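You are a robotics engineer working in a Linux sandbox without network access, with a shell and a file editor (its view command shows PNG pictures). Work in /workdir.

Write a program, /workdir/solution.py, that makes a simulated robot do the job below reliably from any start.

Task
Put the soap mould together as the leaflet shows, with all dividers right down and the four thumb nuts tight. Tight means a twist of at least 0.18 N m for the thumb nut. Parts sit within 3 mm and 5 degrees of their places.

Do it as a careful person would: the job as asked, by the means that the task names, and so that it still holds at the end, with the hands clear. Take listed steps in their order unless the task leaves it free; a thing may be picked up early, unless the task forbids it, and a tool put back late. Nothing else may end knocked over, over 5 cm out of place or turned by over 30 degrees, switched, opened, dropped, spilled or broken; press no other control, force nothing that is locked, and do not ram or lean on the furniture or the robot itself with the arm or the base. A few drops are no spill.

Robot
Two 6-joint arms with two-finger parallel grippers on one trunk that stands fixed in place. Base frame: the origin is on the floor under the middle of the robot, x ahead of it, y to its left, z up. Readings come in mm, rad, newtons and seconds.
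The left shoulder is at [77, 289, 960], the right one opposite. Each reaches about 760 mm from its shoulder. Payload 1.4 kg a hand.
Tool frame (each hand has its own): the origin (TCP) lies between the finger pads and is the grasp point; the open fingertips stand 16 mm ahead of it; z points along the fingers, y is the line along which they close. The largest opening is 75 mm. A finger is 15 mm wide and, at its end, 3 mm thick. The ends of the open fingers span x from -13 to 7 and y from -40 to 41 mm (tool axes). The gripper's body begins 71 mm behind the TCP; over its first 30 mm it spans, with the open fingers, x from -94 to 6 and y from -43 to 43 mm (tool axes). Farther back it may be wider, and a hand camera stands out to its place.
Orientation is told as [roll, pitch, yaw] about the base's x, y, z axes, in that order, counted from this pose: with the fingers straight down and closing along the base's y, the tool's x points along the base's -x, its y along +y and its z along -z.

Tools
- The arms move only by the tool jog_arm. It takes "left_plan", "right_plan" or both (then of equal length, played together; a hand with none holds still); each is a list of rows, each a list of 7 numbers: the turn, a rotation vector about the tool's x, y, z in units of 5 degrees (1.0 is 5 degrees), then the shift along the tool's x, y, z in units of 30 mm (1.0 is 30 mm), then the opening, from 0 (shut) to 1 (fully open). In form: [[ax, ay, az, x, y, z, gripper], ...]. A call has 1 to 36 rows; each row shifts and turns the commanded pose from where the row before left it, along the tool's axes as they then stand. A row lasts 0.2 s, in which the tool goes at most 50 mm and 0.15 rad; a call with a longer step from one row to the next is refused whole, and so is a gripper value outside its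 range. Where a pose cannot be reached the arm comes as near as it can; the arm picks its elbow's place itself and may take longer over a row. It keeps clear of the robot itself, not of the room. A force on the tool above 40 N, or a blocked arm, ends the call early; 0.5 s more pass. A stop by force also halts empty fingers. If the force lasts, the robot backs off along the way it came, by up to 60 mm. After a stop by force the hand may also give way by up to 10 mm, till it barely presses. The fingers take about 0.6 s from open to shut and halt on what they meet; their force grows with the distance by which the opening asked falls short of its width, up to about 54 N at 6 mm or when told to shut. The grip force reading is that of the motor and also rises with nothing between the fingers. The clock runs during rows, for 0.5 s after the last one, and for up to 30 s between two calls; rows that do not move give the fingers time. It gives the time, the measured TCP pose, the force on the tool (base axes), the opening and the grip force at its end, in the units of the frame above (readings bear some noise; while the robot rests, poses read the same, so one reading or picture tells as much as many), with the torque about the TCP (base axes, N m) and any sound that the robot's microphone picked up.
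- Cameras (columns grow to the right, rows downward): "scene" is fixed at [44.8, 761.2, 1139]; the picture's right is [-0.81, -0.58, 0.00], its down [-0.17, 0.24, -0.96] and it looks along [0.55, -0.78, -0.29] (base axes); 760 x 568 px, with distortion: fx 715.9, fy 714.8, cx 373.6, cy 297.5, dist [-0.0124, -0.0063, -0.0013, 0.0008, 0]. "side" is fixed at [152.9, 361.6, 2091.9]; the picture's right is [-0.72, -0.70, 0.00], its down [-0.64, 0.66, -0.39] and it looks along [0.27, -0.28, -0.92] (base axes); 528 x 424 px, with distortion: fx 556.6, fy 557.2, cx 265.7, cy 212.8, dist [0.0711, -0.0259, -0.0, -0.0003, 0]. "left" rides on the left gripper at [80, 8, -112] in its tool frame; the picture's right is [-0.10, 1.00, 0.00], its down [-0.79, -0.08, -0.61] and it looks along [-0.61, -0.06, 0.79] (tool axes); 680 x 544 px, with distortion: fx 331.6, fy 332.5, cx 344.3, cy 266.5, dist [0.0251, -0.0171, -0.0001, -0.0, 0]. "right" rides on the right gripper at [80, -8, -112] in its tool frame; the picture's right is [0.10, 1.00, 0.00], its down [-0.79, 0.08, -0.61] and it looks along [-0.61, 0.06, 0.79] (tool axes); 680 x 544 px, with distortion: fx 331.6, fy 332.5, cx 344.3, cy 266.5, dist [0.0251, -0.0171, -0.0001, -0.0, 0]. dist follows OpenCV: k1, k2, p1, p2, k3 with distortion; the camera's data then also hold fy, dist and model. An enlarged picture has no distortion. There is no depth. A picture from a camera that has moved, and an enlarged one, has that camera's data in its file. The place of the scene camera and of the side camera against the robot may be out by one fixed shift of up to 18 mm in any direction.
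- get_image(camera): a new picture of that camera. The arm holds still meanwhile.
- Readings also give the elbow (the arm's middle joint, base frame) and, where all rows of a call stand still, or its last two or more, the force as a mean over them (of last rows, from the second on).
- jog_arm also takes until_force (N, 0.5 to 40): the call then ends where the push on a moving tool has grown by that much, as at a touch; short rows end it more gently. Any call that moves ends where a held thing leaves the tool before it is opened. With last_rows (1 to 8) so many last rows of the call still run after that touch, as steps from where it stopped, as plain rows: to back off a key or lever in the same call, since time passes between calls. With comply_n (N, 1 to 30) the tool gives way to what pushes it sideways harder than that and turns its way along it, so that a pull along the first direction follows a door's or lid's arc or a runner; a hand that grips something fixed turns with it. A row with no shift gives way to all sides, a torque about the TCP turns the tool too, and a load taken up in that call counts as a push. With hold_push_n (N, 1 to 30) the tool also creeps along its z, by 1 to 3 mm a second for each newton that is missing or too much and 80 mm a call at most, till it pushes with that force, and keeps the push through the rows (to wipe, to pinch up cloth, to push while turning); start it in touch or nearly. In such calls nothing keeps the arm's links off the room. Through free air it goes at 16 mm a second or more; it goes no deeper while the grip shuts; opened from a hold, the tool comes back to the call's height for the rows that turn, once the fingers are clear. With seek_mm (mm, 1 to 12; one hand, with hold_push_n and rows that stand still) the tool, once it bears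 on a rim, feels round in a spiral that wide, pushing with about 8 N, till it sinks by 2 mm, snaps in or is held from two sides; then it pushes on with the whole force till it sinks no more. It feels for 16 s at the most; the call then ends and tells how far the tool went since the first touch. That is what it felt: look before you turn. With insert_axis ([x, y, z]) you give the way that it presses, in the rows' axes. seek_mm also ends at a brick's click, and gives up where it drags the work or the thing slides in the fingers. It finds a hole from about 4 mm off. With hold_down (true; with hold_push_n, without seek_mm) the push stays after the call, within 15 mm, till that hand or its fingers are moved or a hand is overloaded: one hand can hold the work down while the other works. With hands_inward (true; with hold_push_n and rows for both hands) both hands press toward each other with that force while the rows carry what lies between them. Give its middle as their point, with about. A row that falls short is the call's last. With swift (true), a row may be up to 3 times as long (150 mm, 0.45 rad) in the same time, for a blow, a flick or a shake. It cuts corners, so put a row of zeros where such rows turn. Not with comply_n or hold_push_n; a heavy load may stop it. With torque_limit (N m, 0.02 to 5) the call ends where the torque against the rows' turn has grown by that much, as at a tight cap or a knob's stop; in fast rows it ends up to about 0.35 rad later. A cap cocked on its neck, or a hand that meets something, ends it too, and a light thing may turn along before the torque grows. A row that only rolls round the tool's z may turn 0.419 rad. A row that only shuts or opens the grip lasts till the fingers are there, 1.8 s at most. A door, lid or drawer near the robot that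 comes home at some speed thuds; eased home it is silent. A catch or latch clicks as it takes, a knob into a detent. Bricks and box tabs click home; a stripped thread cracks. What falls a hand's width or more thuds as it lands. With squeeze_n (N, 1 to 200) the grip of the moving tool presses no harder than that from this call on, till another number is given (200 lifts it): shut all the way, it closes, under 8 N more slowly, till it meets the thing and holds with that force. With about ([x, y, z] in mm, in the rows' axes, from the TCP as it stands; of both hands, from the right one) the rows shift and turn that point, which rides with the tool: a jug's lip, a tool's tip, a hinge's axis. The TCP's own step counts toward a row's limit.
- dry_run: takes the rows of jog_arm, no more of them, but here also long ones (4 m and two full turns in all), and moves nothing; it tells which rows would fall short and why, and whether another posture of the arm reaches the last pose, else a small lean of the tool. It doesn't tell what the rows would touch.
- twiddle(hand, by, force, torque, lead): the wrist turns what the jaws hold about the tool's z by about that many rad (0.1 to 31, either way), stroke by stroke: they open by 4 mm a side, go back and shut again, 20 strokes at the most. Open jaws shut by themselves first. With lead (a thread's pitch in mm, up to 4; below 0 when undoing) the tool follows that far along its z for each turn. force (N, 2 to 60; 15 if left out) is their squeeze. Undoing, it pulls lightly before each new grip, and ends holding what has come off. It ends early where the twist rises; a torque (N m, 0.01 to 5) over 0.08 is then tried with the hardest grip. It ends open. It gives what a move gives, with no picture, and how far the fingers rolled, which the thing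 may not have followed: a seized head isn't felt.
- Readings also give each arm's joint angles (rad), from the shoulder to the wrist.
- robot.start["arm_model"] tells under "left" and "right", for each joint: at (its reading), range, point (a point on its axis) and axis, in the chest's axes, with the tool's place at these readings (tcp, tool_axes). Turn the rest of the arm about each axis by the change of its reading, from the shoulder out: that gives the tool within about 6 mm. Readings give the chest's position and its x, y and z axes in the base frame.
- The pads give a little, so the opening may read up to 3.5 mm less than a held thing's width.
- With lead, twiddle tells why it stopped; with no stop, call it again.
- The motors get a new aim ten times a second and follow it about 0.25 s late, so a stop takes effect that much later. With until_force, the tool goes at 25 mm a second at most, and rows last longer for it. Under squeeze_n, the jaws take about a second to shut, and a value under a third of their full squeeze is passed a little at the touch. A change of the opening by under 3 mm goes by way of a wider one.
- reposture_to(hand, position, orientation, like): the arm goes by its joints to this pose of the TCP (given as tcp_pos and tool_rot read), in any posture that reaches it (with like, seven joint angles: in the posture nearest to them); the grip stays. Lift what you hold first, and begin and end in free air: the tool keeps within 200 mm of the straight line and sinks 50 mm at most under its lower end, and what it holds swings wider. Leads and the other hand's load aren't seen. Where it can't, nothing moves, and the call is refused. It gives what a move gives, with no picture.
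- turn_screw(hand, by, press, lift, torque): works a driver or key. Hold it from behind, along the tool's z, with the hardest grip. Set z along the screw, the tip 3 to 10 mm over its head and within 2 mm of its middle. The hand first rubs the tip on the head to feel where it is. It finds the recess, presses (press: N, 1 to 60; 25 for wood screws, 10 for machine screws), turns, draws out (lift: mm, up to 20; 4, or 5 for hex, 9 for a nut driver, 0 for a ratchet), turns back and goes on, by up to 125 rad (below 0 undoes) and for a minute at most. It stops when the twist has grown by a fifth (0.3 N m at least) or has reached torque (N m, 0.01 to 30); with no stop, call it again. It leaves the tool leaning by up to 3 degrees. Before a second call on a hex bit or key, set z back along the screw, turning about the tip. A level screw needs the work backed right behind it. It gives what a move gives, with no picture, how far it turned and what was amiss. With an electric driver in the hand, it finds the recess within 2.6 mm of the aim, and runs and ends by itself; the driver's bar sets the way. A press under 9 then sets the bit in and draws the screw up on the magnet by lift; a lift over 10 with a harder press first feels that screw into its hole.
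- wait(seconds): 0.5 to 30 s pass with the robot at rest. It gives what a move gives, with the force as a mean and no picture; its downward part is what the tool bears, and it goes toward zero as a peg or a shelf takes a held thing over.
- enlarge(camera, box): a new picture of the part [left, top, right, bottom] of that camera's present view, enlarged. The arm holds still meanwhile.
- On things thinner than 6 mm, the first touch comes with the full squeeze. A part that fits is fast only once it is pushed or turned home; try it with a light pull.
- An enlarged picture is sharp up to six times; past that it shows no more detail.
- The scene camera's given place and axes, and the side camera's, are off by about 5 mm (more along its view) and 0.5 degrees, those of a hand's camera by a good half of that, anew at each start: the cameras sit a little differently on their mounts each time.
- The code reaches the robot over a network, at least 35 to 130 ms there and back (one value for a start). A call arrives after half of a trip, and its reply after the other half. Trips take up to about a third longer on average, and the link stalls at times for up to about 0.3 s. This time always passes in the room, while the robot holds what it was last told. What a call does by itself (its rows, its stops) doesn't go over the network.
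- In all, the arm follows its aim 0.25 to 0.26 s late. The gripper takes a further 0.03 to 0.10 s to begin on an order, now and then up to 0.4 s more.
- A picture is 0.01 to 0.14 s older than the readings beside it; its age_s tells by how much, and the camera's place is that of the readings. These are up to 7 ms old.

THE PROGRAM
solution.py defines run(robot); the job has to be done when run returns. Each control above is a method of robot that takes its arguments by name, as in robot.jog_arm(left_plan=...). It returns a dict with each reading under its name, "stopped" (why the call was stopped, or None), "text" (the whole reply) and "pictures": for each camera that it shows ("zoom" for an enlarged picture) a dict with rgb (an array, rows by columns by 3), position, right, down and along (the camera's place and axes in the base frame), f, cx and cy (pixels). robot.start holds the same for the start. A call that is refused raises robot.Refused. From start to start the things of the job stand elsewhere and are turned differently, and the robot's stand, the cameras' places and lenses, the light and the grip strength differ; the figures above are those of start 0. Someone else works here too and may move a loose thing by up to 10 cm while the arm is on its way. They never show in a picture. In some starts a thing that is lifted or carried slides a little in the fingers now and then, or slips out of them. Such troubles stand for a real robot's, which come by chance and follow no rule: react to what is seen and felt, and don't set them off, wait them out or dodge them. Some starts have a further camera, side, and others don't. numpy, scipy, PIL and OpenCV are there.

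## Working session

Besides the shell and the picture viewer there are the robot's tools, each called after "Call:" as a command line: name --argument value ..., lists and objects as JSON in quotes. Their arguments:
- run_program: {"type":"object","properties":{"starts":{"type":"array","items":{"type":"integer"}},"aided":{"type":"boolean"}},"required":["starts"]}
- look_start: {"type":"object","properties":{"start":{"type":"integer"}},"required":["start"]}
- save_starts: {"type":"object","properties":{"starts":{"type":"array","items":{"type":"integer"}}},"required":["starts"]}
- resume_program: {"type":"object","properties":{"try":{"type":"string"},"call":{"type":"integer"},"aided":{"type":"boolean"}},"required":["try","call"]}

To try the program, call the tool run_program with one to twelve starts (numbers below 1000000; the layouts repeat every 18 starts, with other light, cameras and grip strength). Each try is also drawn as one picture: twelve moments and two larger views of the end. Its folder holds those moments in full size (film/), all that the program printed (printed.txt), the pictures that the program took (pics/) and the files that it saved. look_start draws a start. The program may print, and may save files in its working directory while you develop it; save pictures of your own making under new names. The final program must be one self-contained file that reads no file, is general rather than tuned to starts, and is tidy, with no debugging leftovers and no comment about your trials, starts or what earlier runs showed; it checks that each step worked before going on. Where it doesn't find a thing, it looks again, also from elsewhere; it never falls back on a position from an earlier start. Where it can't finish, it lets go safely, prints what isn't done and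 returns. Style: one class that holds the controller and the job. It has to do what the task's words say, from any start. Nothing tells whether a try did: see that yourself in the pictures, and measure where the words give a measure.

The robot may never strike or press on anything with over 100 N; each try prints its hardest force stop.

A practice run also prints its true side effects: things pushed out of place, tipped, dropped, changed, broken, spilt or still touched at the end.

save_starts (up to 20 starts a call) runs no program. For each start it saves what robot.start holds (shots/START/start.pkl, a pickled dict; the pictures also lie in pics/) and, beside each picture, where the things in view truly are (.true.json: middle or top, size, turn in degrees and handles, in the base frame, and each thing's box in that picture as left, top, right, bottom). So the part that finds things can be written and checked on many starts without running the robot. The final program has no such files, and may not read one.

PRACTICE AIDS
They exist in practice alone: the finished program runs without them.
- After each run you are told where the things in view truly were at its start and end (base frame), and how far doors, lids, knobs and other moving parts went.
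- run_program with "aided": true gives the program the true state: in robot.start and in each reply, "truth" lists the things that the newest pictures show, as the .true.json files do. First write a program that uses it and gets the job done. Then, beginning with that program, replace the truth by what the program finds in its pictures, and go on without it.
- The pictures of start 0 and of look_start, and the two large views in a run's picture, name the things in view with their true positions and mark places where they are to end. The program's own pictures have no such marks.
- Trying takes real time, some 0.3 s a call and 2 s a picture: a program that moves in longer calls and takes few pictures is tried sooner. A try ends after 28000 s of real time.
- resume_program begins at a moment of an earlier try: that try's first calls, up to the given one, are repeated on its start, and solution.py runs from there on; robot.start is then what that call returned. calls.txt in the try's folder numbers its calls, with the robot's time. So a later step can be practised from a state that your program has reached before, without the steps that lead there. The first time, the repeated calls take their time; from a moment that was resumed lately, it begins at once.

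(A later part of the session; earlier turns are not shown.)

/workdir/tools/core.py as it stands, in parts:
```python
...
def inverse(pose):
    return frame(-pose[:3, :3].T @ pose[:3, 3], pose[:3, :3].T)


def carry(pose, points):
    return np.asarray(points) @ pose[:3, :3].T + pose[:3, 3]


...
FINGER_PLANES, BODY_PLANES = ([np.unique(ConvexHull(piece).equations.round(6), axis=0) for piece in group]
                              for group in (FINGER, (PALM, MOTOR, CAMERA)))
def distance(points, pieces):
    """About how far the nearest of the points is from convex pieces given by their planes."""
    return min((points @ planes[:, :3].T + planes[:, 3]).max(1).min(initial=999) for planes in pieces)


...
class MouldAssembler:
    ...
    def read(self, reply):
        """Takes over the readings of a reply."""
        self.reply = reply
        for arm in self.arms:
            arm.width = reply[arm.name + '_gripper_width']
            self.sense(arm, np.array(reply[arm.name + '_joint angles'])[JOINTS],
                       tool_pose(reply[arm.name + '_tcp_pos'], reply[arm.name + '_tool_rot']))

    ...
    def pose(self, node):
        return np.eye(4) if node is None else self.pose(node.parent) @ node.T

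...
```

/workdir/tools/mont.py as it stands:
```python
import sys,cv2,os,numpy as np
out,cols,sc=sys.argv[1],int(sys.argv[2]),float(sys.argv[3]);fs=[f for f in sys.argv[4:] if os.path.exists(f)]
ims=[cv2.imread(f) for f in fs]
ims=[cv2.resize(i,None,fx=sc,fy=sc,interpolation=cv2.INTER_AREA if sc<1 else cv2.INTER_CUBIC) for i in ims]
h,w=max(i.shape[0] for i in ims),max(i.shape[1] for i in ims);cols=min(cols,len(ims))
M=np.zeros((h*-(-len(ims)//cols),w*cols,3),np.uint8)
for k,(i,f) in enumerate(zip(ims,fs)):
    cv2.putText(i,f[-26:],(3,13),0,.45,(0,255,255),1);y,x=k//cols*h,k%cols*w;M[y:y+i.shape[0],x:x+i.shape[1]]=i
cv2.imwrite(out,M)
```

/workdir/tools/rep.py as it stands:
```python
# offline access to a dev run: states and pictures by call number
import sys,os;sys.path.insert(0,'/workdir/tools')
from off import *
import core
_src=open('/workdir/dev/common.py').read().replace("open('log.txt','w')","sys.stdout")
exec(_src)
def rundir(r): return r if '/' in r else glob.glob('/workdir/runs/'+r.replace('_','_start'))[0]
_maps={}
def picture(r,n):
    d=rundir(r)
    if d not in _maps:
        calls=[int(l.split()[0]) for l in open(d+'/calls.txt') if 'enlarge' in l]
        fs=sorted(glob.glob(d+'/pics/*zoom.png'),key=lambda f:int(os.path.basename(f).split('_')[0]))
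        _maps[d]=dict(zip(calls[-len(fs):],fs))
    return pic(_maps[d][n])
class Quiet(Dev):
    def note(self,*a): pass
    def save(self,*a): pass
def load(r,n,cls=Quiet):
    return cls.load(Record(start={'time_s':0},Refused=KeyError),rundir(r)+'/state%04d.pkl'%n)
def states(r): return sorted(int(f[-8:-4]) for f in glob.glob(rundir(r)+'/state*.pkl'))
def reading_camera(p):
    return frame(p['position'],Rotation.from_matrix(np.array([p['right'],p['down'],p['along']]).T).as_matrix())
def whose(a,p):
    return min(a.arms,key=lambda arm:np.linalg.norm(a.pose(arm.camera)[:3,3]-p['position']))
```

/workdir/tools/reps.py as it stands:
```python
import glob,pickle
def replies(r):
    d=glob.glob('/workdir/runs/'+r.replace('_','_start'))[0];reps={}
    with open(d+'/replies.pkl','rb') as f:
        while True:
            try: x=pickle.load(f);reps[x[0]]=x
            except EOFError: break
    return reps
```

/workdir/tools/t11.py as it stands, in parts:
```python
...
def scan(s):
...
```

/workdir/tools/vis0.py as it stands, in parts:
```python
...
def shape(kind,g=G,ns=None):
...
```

View /workdir/v/m.png

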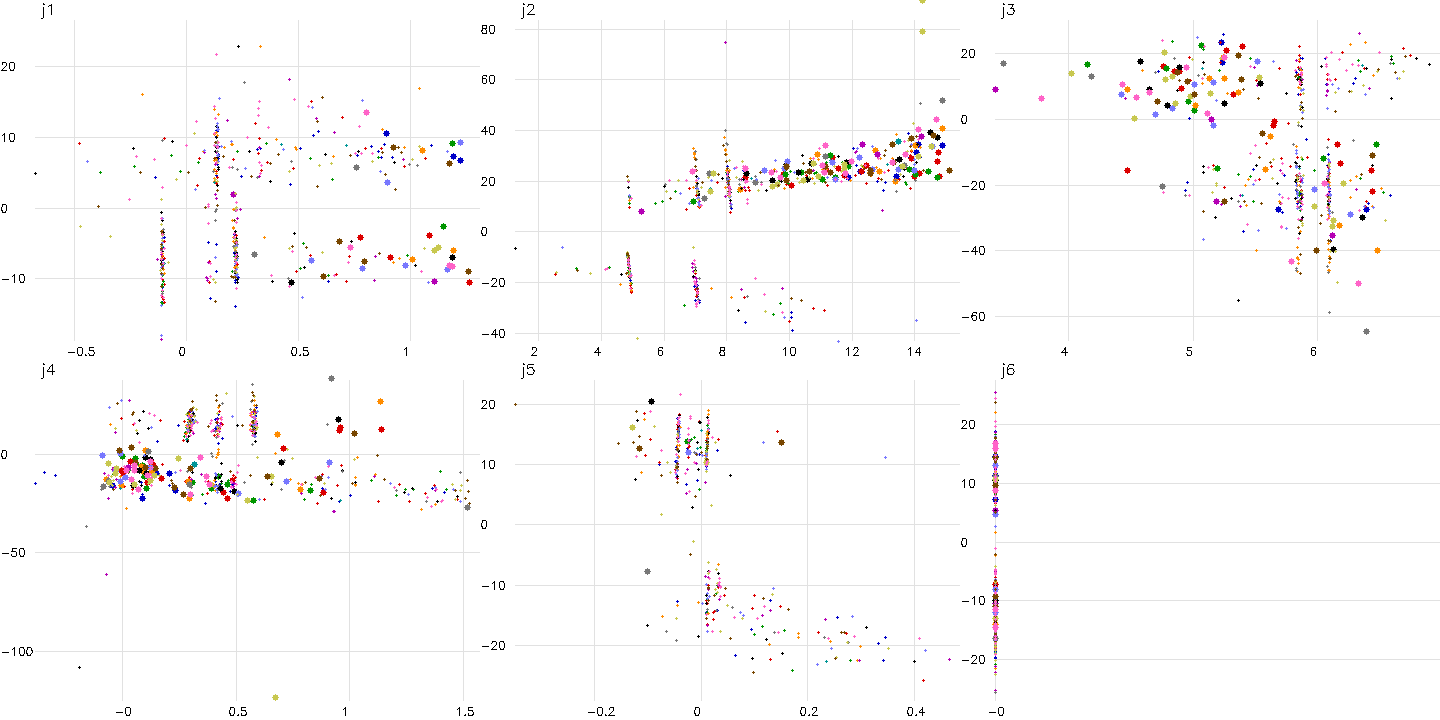

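```bash
cd /workdir; grep -a -E '^1(2[1-9]|3[0-9]|4[0-5]) ' runs/021_start30/log.txt | grep -a -E ' go |lowered|pressed|seen' | sed -E 's/ +/ /g' | cut -d' ' -f1,3- | cut -c1-125
```

```text
121 go l 9 [ 3 -3 -1 2 -2 -3] [ 0 4 12 -16 0 0] [-1.2 -1.7 1.5]
121 lowered [49. 58.] [0. 0. 0.] [[-1.1, 0.6, 48.4], [-0.9, -0.0, 56.3]]
123 seen [[-0.9, 1.0, 48.4], [-0.7, 0.7, 56.0]] [-1.35 0.56 0.18 -0.01 0. -0.01]
124 go l 12 [ -1 5 9 -20 -2 0] [ 0 6 11 -17 0 0] [ 1.4 -0.6 -3.9]
124 lowered [34. 43.] [-0.01 0.03 0.05] [[-0.6, 1.9, 38.7], [-0.4, 1.9, 45.9]]
125 pressed [[-0.9, 1.5, 37.2], [-0.8, 1.5, 44.7]]
127 seen [[-1.0, 2.3, 38.7], [-0.9, 1.2, 44.1]] [-1.31 0.55 0.13 -0.01 -0.01 -0. ]
128 go l 6 [ -4 8 -18 11 -5 -3] [ 0 -4 -9 13 0 0] [ 2.2 -0.1 1.1]
128 lowered [49. 58.] [-0.44 -0.17 -0.1 ] [[-2.1, 3.2, 46.3], [-1.9, 3.0, 53.9]]
129 go l 10 [-6 7 -4 -3 -2 -2] [ 0 5 9 -14 0 0] [ 2.7 1.4 -1.8]
129 lowered [34. 43.] [-0.44 -0.17 -0.1 ] [[-3.2, 1.8, 38.1], [-3.0, 2.6, 46.7]]
130 pressed [[-3.8, 1.7, 35.6], [-3.6, 2.6, 44.9]]
132 seen [[-2.9, 1.6, 38.5], [-2.9, 2.3, 41.5]] [-1.26 0.62 -0.04 -0.01 -0.04 -0. ]
133 go l 7 [ -6 8 -23 19 -4 -1] [ 0 -6 -13 19 0 0] [2.7 1. 2.1]
133 lowered [49. 58.] [-0.88 -0.51 -0.28] [[-3.4, 1.8, 45.3], [-3.2, 3.1, 53.5]]
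134 go l 10 [-6 8 -7 -4 -1 -3] [ 0 4 8 -13 0 0] [ 3.5 1. -1.9]
134 lowered [34. 43.] [-0.88 -0.51 -0.28] [[-3.3, 2.8, 37.9], [-3.2, 3.9, 46.3]]
135 pressed [[-3.4, 2.6, 37.6], [-3.2, 3.7, 46.0]]
137 seen [[-3.1, 2.6, 38.4], [-3.0, 3.9, 46.1]] [-1.15 0.6 0.01 -0.01 -0.04 -0. ]
138 go l 6 [ -5 8 -19 15 -4 1] [ 0 -4 -9 12 0 0] [2. 1. 1.3]
138 lowered [49. 58.] [-1.31 -0.51 -0.31] [[-3.4, 1.4, 45.8], [-3.2, 2.6, 53.8]]
139 go l 10 [ -6 4 -10 10 0 0] [ 0 5 9 -13 0 0] [1.9 2.2 0.4]
139 lowered [34. 43.] [-1.31 -0.51 -0.31] [[-5.0, 0.3, 35.4], [-4.8, 1.7, 44.9]]
141 seen [[-4.6, -0.3, 35.7], [-4.4, 1.3, 44.1]] [-1.18 0.58 -0.02 -0.01 -0.04 -0. ]
142 go l 7 [ -4 9 -24 19 -3 -1] [ 0 -6 -13 19 0 0] [2.3 0.4 1.9]
142 lowered [49. 58.] [-1.71 -1.08 -0.56] [[-3.4, 1.4, 45.2], [-3.3, 2.6, 53.3]]
143 go l 10 [-5 3 0 -4 0 -2] [ 0 4 8 -13 0 0] [ 2.2 1.8 -1.3]
143 lowered [34. 43.] [-1.71 -1.08 -0.56] [[-4.8, 0.4, 37.4], [-4.6, 1.6, 46.3]]
144 pressed [[-5.2, -0.0, 36.2], [-5.0, 1.1, 45.4]]
```

```bash
cd /workdir; python3 tools/ctx.py 021_21 100 114 | cut -c1-130 | grep -v -E 'lowered'; python3 tools/ctx.py 021_35 394 416 r | cut -c1-130
```

```text
100 207 r 7 op0  -> [ 677 -317  824] w 21.6 g 52.2 F [-1 -1 -5] 
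101 212 r 25 op0  -> [459 148 890] w 21.6 g 52.3 F [ 5  9 -1] 
102 217 l 21 op0  -> [452 245 948] w 0.0 g 0.5 F [-6 -2 -1] 
      104 look right en 0.61/89 ba 0.92/149 SHAKEN table right left
      104 look left en 0.73/135 ba 0.93/310 en 0.67/33 SHAKEN table right left
      104 seen [[0.4, 0.3, 77.2], [0.6, 4.4, 83.4]] [-0.94 -0.23 2.36 -0.01 -0.01 -0.02]
105 220 r 10 op0  -> [459 150 872] w 21.6 g 52.1 F [0 2 2] 
      107 look right en 0.60/89 ba 0.95/158 SHAKEN table right left
      107 look left en 0.73/134 ba 0.90/256 SHAKEN table right left
      107 seen [[-0.1, 1.4, 59.8], [0.1, 0.2, 68.3]] [-0.65 -0.38 2.36 -0.01 -0.01 -0.01]
108 224 r 14 op0  -> [458 152 861] w 21.6 g 52.2 F [1 0 3] 
109 226 r 5 op0  -> [457 152 857] w 21.6 g 52.1 F [ 0 -1  1] 
      109 pressed [[1.0, -1.0, 45.5], [1.2, -1.6, 54.3]]
      111 look right en 0.53/86 ba 0.99/163 SHAKEN table right left
      111 look left en 0.77/134 ba 0.88/214 SHAKEN table right left
      111 seen [[-0.0, 0.3, 43.8], [0.2, -0.5, 52.5]] [-0.73 -0.46 2.35 -0.01 -0.01 -0.01]
112 229 r 9 op0  -> [458 150 853] w 21.6 g 52.0 F [0 0 2] 
113 231 r 5 op0  -> [458 151 849] w 21.6 g 51.7 F [0 1 3] 
      113 pressed [[0.1, -0.2, 37.1], [0.3, 0.0, 45.2]]
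114 233 r 9 op0  -> [461 151 831] w 21.6 g 51.8 F [0 2 3] 
      114 SETBACK the end sticks
      394 look right ba 0.85/55
      394 trials nut 0.84 [445. -92.5] [0.89 0.76]
      394 found nut 0.89
      394 flipped nut 1.42
      394 flipped nut 4.71
      394 plan nut right True 2.2 0.0 [ 0.61 -3.48 6.04] -0.12
396 1023 r 33 op43  -> [ 451 -149  798] w 43.2 g 0.0 F [-9  0  1] 
      397 look right ba 0.73/24
      397 reconsider [0.67 0.65 0.49 0.32 0.26 0.34 0.25 0.33 0.19 0.32 0.22 0.41 0.26 0.31 0.24 0.28 0.2 0.41 0.32] [ 0 0 179 44 
398 1027 r 11 op43  -> [ 445 -116  766] w 43.2 g 0.0 F [ 1 -1  3] 
399 1029 r 2 op0 200 -> [ 446 -117  766] w 23.8 g 57.6 F [-1  1  0] 
      399 gripped 23.8 [ 0.61 -1.66 -1.65 0.01 -0. -0.01]
400 1031 r 7 op0  -> [ 448 -118  804] w 23.8 g 58.1 F [-1 -1 -4] 
401 1038 r 30 op0  -> [350 163 864] w 23.8 g 57.6 F [-4 -8  1] 
      402 look right nu 0.90/21 ba 0.83/19 sh 0.69/15
      402 seen [[3.3, -0.3, 38.9], [3.3, -0.3, 38.5]] [-0.13 0.75 0.99 0.02 -0.02 0. ]
403 1041 r 11 op0  -> [350 167 845] w 23.8 g 57.9 F [-1  1  3] 
      403 lowered [18.5 18.5] [0. 0. 0.] [[-3.1, -3.2, 21.3], [-3.1, -3.3, 21.4]]
      404 look right nu 0.92/22 ba 0.83/20
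      404 seen [[-2.3, -3.7, 20.1], [-2.3, -3.9, 20.1]] [-0.17 0.78 0.98 0.02 -0.02 0. ]
405 1045 r 15 op0  -> [356 168 834] w 23.8 g 58.4 F [0 1 4] 
      405 lowered [2.5 2.5] [-0.01 0.03 0.05] [[-4.1, 2.8, 10.1], [-4.1, 2.9, 10.4]]
406 1047 r 5 op0  -> [357 170 830] w 23.8 g 58.1 F [0 2 4] 
      406 pressed [[-6.0, 4.0, 5.4], [-6.0, 4.1, 5.9]]
407 1050 r 9 op0  -> [356 168 845] w 23.8 g 57.8 F [-1  0 -4] 
      407 lowered [18.5 18.5] [-0.01 0.02 0.05] [[-0.3, 0.7, 19.9], [-0.3, 0.7, 19.9]]
408 1053 r 16 op0  -> [357 171 832] w 23.8 g 58.4 F [0 2 3] 
      408 lowered [2.5 2.5] [-0.01 0.02 0.05] [[-3.6, 2.7, 8.3], [-3.6, 2.7, 8.7]]
409 1055 r 5 op0  -> [357 171 830] w 23.8 g 58.2 F [-2 -1  6] 
      409 pressed [[-3.6, 2.7, 6.3], [-3.6, 2.7, 6.7]]
      410 look right nu 0.83/21 ba 0.74/17
      410 seen [[-3.3, 2.9, 5.8], [-3.3, 3.0, 6.1]] [ 2.33 -0.75 1.5 0.02 -0.02 -0. ]
411 1056 r 2 op37  -> [358 171 830] w 36.7 g 0.0 F [ 1  1 -1] 
412 1058 r 2 op37  -> [358 170 830] w 36.7 g 0.0 F [-1  1 -1] 
413 1060 r 7 op37  -> [343 142 866] w 36.7 g 0.2 F [ 3  8 -2] 
414 1066 r 26 op37  -> [ 300 -332 1002] w 36.7 g 0.1 F [6 1 3] 
      416 look left ba 0.81/63 en 0.64/55 nu 0.05/32
      416 nut 5.94 (0.05, 32) [437.12 61.15] -1.57
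      416 SETBACK the nut is not on its stud
```

```bash
cd /workdir; python3 tools/ctx.py 021_32 328 358 | cut -c1-150 | grep -v -E 'look (left|right) ba [01].[0-9]+/[0-9]{3}$| 1[19] op0'; d=runs/021_start32; ls $d/o033[0-5]* $d/o035[0-6]* runs/021_start35/o040* runs/021_start35/o041[0-6]*
```

```text
328 806 r 7 op37  -> [309 -36 875] w 36.7 g 0.1 F [ 1  0 -3] 
      328 plan nut left True 1.3 0.0 [-1.52 1.27 5.93] 0.39
329 810 r 20 op37  -> [ 303 -330 1002] w 36.7 g 0.0 F [ 0  2 -3] 
330 817 l 30 op43  -> [ 365 -163  800] w 43.2 g 0.1 F [-5 11  1] 
      331 look left
      331 reconsider [0.84 0.82 0.65 0.32 0.55 0.28 0.39 0.33 0.57 0.37 0.39 0.37 0.53 0.36 0.11 0.46 0.53 0.44 0.2 ] [ 0 0 179 41 46 43 44 49 38 48 4
332 821 l 10 op43  -> [ 371 -165  780] w 42.9 g 0.0 F [-12  18  11] 
333 822 l 2 op0 200 -> [ 361 -178  782] w 0.0 g 42.3 F [  5 -11   2] 
      333 gripped 0.0 [ 13.74 -8.42 -21.15 0.02 0.07 0.04]
334 823 l 2 op43  -> [ 368 -168  782] w 42.4 g 0.0 F [ 4 -3  2] 
335 825 l 7 op43  -> [ 354 -158  827] w 42.4 g 0.1 F [  7 -10  -1] 
      335 SETBACK the hand missed the nut
336 828 l 9 op43  -> [ 354 -158  880] w 42.4 g 0.0 F [ 1  2 -4] 
338 840 r 16 op0  -> [ 331 -131 1041] w 0.0 g 41.8 F [-5 -5 -6] 
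      339 look left ba 0.76/226 nu 0.68/29
      343 look right ba 0.81/120 nu 0.72/29
344 850 l 17 op0  -> [ 421  374 1016] w 0.0 g 41.1 F [-7 -3 -5] 
344 850 r 17 op0  -> [ 422 -372 1021] w 0.0 g 41.7 F [-6  2 -4] 
      345 look left ba 0.77/59 SHAKEN board table left
      346 look right bo 0.72/40 SHAKEN board table right
347 852 l 9 op0  -> [ 291  363 1001] w 0.0 g 40.5 F [6 0 2] 
347 852 r 9 op0  -> [ 290 -359  999] w 0.0 g 41.3 F [ 5 -1  2] 
      348 look left ba 0.67/109 sh 0.69/19
      349 look right
      349 trials nut 0.86 [ 377.5 -187.5] [0.87 0.73]
      349 found nut 0.87
      349 plan nut left True 1.3 0.0 [-1.52 1.27 5.93] 0.39
350 857 r 10 op0  -> [ 302 -330  998] w 0.0 g 41.8 F [ 4 -1  3] 
351 863 l 30 op43  -> [ 364 -167  799] w 43.2 g 0.0 F [-5  9  2] 
      352 look left
      352 reconsider [0.77 0.77 0.56 0.27 0.61 0.3 0.4 0.34 0.46 0.37 0.42 0.36 0.48 0.37 0.33 0.43 0.53 0.41 0.2 ] [ 0 0 177 41 47 42 43 50 43 47 47 
353 867 l 10 op43  -> [ 369 -167  783] w 42.9 g 0.2 F [-12  18  12] 
354 868 l 2 op0 200 -> [ 377 -173  782] w 24.6 g 0.1 F [ 4 -4  0] stopped in row 2 (left hand): the force on the tool passed i
355 reposture_to
356 reposture_to
      356 SETBACK the arm was stopped: stopped in row 2 (left hand): the force on the tool passed its limit at 40 N (the readings are from after the s
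357 871 l 2 op37  -> [ 382 -170  783] w 36.7 g 0.1 F [-4  7  0] 
358 873 l 10 op37  -> [ 384 -172  848] w 36.7 g 0.0 F [ 1  1 -4] 
      358 plan nut left True 1.3 0.0 [-1.52 1.27 5.93] 0.39
runs/021_start32/o0331_l.jpg
runs/021_start32/o0352_l.jpg
runs/021_start35/o0402_r.jpg
runs/021_start35/o0404_r.jpg
runs/021_start35/o0410_r.jpg
runs/021_start35/o0416_l.jpg
```

```bash
cd /workdir/tools; python3 - <<'EOF'
from rep import *
from reps import *
R=replies('021_32');a=load('021_32',349)
for n in (332,353):
    a.read(R[n][3]);arm=a.left
    print(n,'q',arm.q,'tool z',arm.T[:3,2],'tcp',arm.T[:3,3],'links',arm.links[2:5].round().tolist())
    for p in a.parts:
        if p.known and p.name!='board':
            L=carry(inverse(arm.T)@a.pose(p),p.shape.skin)
            d=[distance(L,[pl]) for pl in BODY_PLANES];f=distance(np.c_[L[:,0],abs(L[:,1])-21.5,L[:,2]],FINGER_PLANES)
            if min(*d,f)<25: print('   ',p.name,a.pose(p)[:3,3].round(),np.round(d),round(f),'nearest to camera',L[np.linalg.norm(L-[90,8,-125],axis=1).argmin()].round())
EOF
cd ..; d=runs/021_start32; python3 tools/mont.py v/m.jpg 3 0.66 $d/o0331_l.jpg runs/021_start35/o0404_r.jpg runs/021_start35/o0410_r.jpg; python3 - <<'EOF'
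import cv2,numpy as np
a=cv2.imread('/workdir/v/m.jpg');b=cv2.imread('/workdir/runs/021_start28/film/04_71s.png')[0:260,330:700];c=cv2.imread('/workdir/runs/021_start28/film/08_139s.png')[0:260,330:700]
b=cv2.resize(np.hstack([b,c]),(a.shape[1],int(260*a.shape[1]/(b.shape[1]+c.shape[1]))),interpolation=cv2.INTER_CUBIC)
cv2.imwrite('/workdir/v/m.jpg',np.vstack([a,b]))
EOF
```

```text
332 q [1.   1.12 0.92 0.69 1.68 0.23] tool z [ 0.34 -0.25 -0.91] tcp [ 363.02 -165.03  777.84] links [[190.0, 82.0, 1077.0], [321.0, -125.0, 1015.0], [336.0, -150.0, 947.0]]
    nut [ 378. -189.  754.] [ 85. 120. 125.] 4 nearest to camera [ -7. -10.  19.]
353 q [1.   1.11 0.92 0.69 1.67 0.23] tool z [ 0.34 -0.26 -0.91] tcp [ 361.81 -166.44  780.06] links [[189.0, 82.0, 1078.0], [319.0, -125.0, 1017.0], [335.0, -150.0, 949.0]]
    nut [ 378. -189.  754.] [ 87. 122. 127.] 7 nearest to camera [-6. -9. 21.]
```

View /workdir/v/m.jpg

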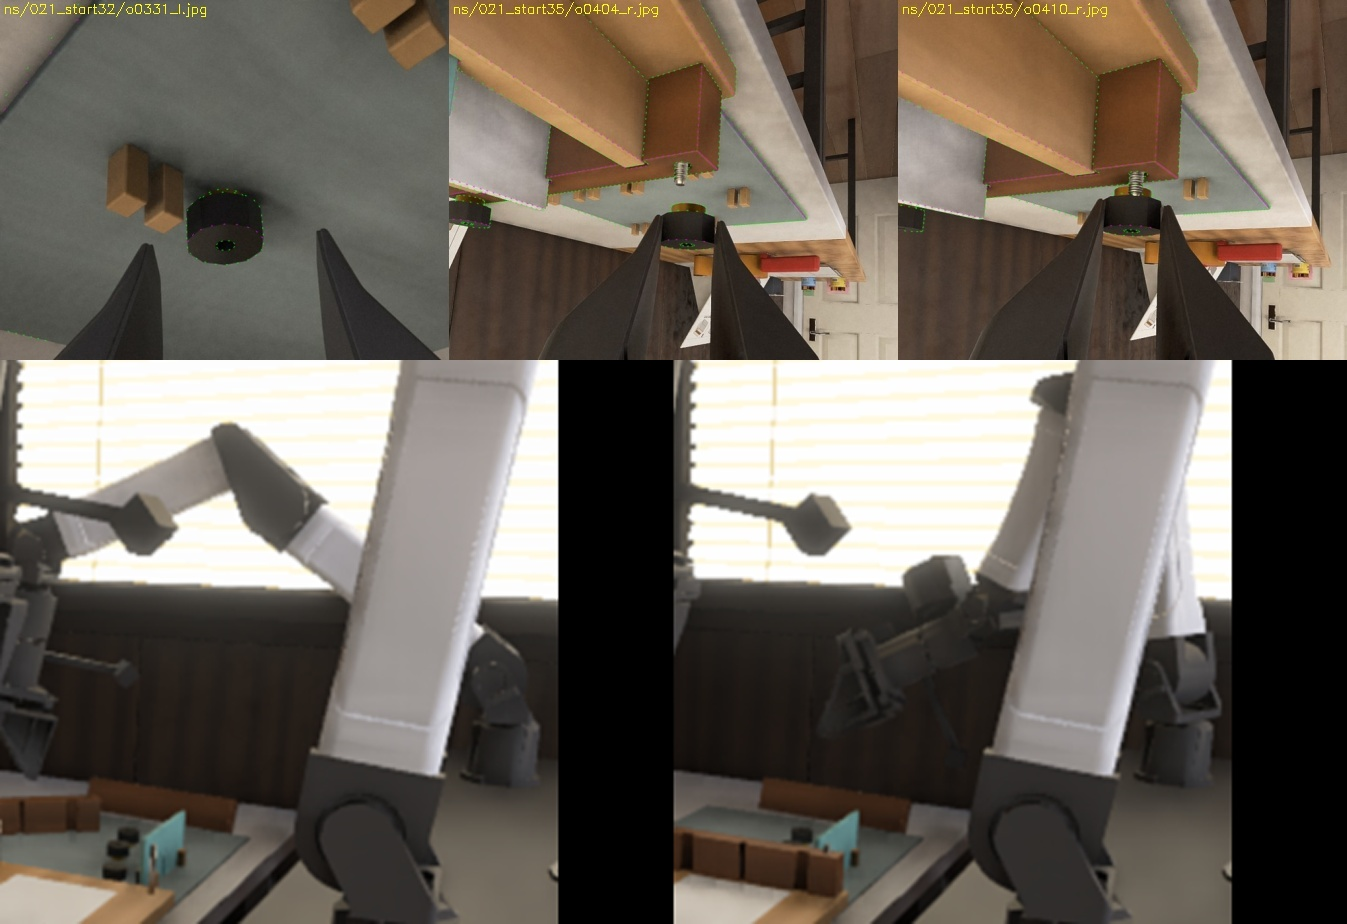

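```bash
cd /workdir
cat src/40_finding.py
```

```text
    # ------------------------------------------------------------------------ finding

    def floor(self, points, below=None):
        """The height of the table, the board or the base under each point."""
        points = np.atleast_2d(points)
        heights = np.full(len(points), TABLE)
        for part in (self.board, self.base):
            if part is below:
                break
            if part.known:
                pose = self.pose(part)
                local = (points[:, :2] - pose[:2, 3]) @ pose[:2, :2]
                heights[np.all(abs(local) < part.shape.size[:2] / 2, 1)] = pose[2, 3]
        return heights

    @staticmethod
    def chance(view, colour):
        """Each pixel's chance of showing a class of colour."""
        if view.chances is None:
            features = colour_features(view.smooth) - view.tint.astype(np.float32)
            alike = np.stack([likeness(features, k) ** 1.5 for k in range(CLASSES.index('steel'))])
            view.chances = (255 * alike / (alike.sum(0) + 0.01)).astype(np.uint8)
        return view.chances[CLASSES.index(colour)] / np.float32(255)

    def plan_of(self, views, images, height):
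        """The mean of the views' images on a level plane, seen from above, without known parts."""
        total, seen = np.zeros((2, *PLAN_CELLS), np.float32)
        for view, image in zip(views, images):
            blocked = view.blocked.copy()
            self.paint(blocked, view, [carry(self.pose(part), part.shape.corners)
                                       for part in self.kit
                                       if part.known and (self.base.known or part.parent is not self.base)])
            to_camera = inverse(self.pose(view.node))
            plane = np.c_[CELL * to_camera[:3, 1], CELL * to_camera[:3, 0],
                          carry(to_camera, [*PLAN_CORNER, height])]
            lens = np.array([[view.focal, 0, view.centre[0]], [0, view.focal, view.centre[1]], Z])
            free = (blocked == 0).astype(np.float32)
            warped = cv2.warpPerspective(np.dstack([image * free, free]), lens @ plane, PLAN_CELLS[::-1],
                                         flags=cv2.INTER_LINEAR | cv2.WARP_INVERSE_MAP)
            x, y = np.ogrid[:PLAN_CELLS[0], :PLAN_CELLS[1]]
            depth = plane[2, 0] * y + plane[2, 1] * x + plane[2, 2]
            weight = (depth > 30) * np.minimum(1, (300 / np.maximum(depth, 1)) ** 2)
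            total += warped[..., 0] * weight
            seen += warped[..., 1] * weight
        return total / (seen + 0.05)

    def guess_base(self, view):
        """Where a view most likely shows a pale sheet in a frame of pine."""
        features = colour_features(view.smooth) - view.tint.astype(np.float32)
        warmth = np.clip((features[..., 1] - features[..., 2] - 0.25) / 0.2, 0, 1)
        pine, pale = (self.plan_of([view], [tone * np.clip((features[..., 0] - least) / 0.4, 0, 1)],
                                   BOARD + PLATE) for tone, least in ((warmth, -0.6), (1 - warmth, 0)))

        def rate(angle):
            sheet, plate, around = (footprint(*size, angle, 76)
                                    for size in ((218, 107), (280, 200), (320, 240)))
            border = correlate(pine - pale, plate - sheet) - correlate(pine, around - plate)
            return np.minimum(border, 1.5 * correlate(pale - pine, sheet))

        _, x, y, angle = peaks(rate, np.radians(np.arange(0, 180, 5)), 1, (1, 1))[0]
        angle = heading(self.pose(self.base)) + wrapped(angle - heading(self.pose(self.base)), np.pi)
        return frame((x, y, BOARD + PLATE), turn(Z, angle))

    def find_base(self, view):
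        """Anchors a view on the base, however far the wrist is off; tells whether that worked."""
        base, arm, before, tint, trials = self.base, view.arm, self.snapshot(), view.tint, []
        mould = [base] + [part for part in self.kit if part.parent is base]
        for tilt in itertools.product((0,) if arm.anchored else (0, -0.06, 0.06), repeat=2):
            guess = np.zeros(len(self.cov))
            guess[arm.at][3:5] = tilt
            self.restore(before, guess)
            view.tint, known = tint, base.known
            pose = self.guess_base(view)
            if not known:
                self.put(base, self.ground, pose, [2, 2, 0.3, 0.001, 0.001, 0.02])
            self.impose(base, view.node, inverse(self.pose(view.node)) @ pose, [7, 7, 30, 0.2, 0.2, 0.05])
            base.known = True
            self.note_tint(view)
            share, count = self.agreement(self.fit([view], mould, 0.8), base)
            trials.append((share * min(1, count / (150 if len(mould) == 1 else 60)), self.snapshot(), view.tint))
            base.known = known
            if trials[-1][0] > 0.85:
                break
        share, after, found_tint = max(trials, key=lambda trial: trial[0])
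        found = share > 0.72
        self.restore(after if found else before)
        view.tint = arm.tint = found_tint if found else tint
        base.known |= found
        return found

    def find_board(self, views):
        """Finds the board by its rim; that also tells the arms' errors far from the base."""
        grey, pale = (self.plan_of(views, [self.chance(view, name) for view in views],
                                   BOARD) for name in ('board', 'table'))

        def rate(angle):
            inner, board, around = (footprint(860 + rim, 280 + rim, angle, 196) for rim in (-50, 0, 50))
            return correlate(grey - pale, board - inner) + correlate(pale - grey, around - board)

        _, x, y, angle = peaks(rate, np.radians(np.arange(-98, -81, 1.0)), 1, (1, 1))[0]
        before = self.snapshot()
        self.put(self.board, self.ground, frame((x, y, BOARD), turn(Z, angle)),
                 [6, 4, 0.3, 0.001, 0.001, 0.01])
        found = self.fit(views, [self.board, self.base])
        self.board.known = self.agreement(found, self.board)[0] > 0.5
        if not self.board.known:
            self.restore(before)

    def unexplained(self, view, colour):
        """Each pixel's chance of showing something of this colour other than the base."""
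        if colour == 'black':  # shade is as dark as a nut, so go by the contrast with what is around
            if view.specks is None:
                features = colour_features(view.smooth) - view.tint.astype(np.float32)
                size = int(view.focal / 6)
                depth = cv2.morphologyEx(features[..., 0].copy(), cv2.MORPH_BLACKHAT, np.ones((size, size)))
                warmth = features[..., 1] - features[..., 2]
                view.specks = np.clip((depth - 0.3) / 0.3, 0, 1) * np.clip((0.55 - warmth) / 0.15, 0, 1)
            return view.specks
        covered = np.zeros_like(view.blocked)
        if colour in ('pine', 'white'):
            self.paint(covered, view, [carry(self.pose(self.base), self.base.shape.corners)])
        return self.chance(view, colour) * (1 - np.float32(0.6) * covered)

    def guesses(self, kind, views):
        """Likely places of parts of a kind, best first, each with the poses that it may stand for."""
        shape, found = SHAPES[kind], []
        images = [self.unexplained(view, shape.colour) for view in views]
        cells = PLAN_CORNER + CELL * np.moveaxis(np.indices(PLAN_CELLS), 0, -1)
        board = self.pose(self.board)
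        right, back = np.moveaxis((cells - board[:2, 3]) @ board[:2, :2], -1, 0)
        on_table = (right < WALL - 15) & (-160 < back) & (back < np.where(abs(right) < 225, 160, 290))
        for lying in (0, 1) if kind != 'nut' else (0,):
            length, width, height = shape.size[[0, 1 + lying, 2 - lying]]
            low, high = (self.plan_of(views, images, BOARD - 3 + share * height)
                         for share in (0.4, 0.85))
            solid = np.sqrt(low * high)

            def rate(angle):
                body, near, around = (footprint(length + rim, width + more * rim, angle, int(length / 2 / CELL) + 22)
                                      for rim, more in ((-2, 0.5), (6, 3), (24, 1.5)))
                return on_table * (correlate(solid, body) - correlate(solid, np.maximum(around - near, 0)))

            angles = np.radians(np.arange(0, 180, 2.5 if kind != 'nut' else 180))
            for score, x, y, angle in peaks(rate, angles, 4, (length, width + 24)):
                found.append((score - 0.1 * lying, resting(kind, x, y, self.floor([x, y])[0], angle, lying)))
        return sorted(found, key=lambda guess: -guess[0])

    def merit(self, found, part):
        """How well the pictures bear a part out, by its edges and by its colour within and around."""
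        inside, outside = [], []
        for edges in found:
            if edges.part is part:
                image = self.unexplained(edges.view, part.shape.colour)
                own = edges.bold & (edges.colours == CLASSES.index(part.shape.colour))
                mask = np.zeros_like(edges.view.blocked)
                self.paint(mask, edges.view, [carry(self.pose(part), part.shape.corners)])
                spots = edges.spots[own] + 4 * edges.normals[own]
                if own.any():
                    beyond = sample(mask, spots[None])[0] == 0
                    outside += list(sample(image, spots[None])[0][beyond])
                    inside += list(sample(image, (edges.spots - 2.5 * edges.normals)[None, own])[0])
        share, count = self.agreement(found, part)
        return (share + np.mean(inside) - np.mean(outside or [0])) / 2 if count > 15 and inside else 0

    def restart(self, part, pose):
        """Lets a part's estimate begin anew from a rough pose."""
        spread = [3, 3, 3, 0.15, 0.15, 0.001] if part.name == 'nut' else [5, 3, 3, 0.12, 0.03, 0.025]
        self.put(part, self.ground, pose, spread)

    def trial(self, part, views, pose):
        """Fits the part from this pose without keeping anything; gives the merit and the pose."""
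        before, parent = self.snapshot(), part.parent
        self.restart(part, pose)
        solids = self.solids(part)
        shown = [(self.edges_in(view, part, solids), view) for view in views]
        shown = [(len(edges.spots) * np.ptp(edges.spots, axis=0).max(), view)
                 for edges, view in shown if edges is not None]
        found = self.fit([view for _, view in sorted(shown, key=lambda pair: -pair[0])[:3]], [part])
        merit, fitted, part.parent = self.merit(found, part), part.T, parent
        self.restore(before)
        return Record(merit=merit, pose=self.pose(self.ground) @ fitted)

    def find_part(self, part, views, thorough):
        """Searches the views for a part whose place isn't known."""
        trials = []
        for score, poses in self.guesses(part.name, views)[:4]:
            if score > 0.12 and all(trial.merit < 0.72 for trial in trials):
                trials += [self.trial(part, views, pose) for pose in poses[:2]]
                if thorough and all(trial.merit < 0.75 for trial in trials):
                    trials += [self.trial(part, views, pose) for pose in poses[2:]]
                self.note('trials', part, score, poses[0][:2, 3], np.array([trial.merit for trial in trials[-len(poses):]]))
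        best = max(trials, key=lambda trial: trial.merit, default=None)
        if best and best.merit > 0.48:
            self.restart(part, best.pose)
            part.known, part.evidence = True, 0
            part.doubted = part.name == 'nut' and best.merit < 0.75 and not thorough
            self.note('found', part, round(best.merit, 2))
            for view in views:
                self.fit([view], [part])
                self.weigh_flip(view, part)
```

```bash
cd /workdir && wc -l src/*
```

```text
   552 src/10_geometry.py
   151 src/20_state.py
   212 src/30_vision.py
   200 src/40_finding.py
   196 src/50_motion.py
    90 src/60_survey.py
    90 src/70_base.py
   143 src/80_planning.py
   133 src/85_handling.py
   173 src/86_fitting.py
   113 src/87_nuts.py
   143 src/90_job.py
  2196 total
20:10 parallel starts scale (each ~0.47 sim-s/wall-s). RSS 240MB/program. Fixes: wait for slow squeeze; in-hand pose uses actual landing; press() before calling it a catch; sound(); tighten = reading mean (true + .5*wrist friction + noise .03; seat ~0.25 Nm/rad). nut is a decagon (circle model is fine). tools/ed.py sub/between edit helpers
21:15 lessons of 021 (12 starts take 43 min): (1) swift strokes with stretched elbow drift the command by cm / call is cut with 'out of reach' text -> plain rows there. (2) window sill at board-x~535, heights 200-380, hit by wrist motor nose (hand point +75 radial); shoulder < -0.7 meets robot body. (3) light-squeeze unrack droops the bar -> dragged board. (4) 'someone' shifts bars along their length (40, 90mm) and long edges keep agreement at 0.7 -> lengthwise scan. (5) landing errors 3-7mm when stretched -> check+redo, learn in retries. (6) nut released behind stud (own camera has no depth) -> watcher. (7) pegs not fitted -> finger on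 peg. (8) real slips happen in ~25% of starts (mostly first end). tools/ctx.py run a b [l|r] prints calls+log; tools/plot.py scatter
```

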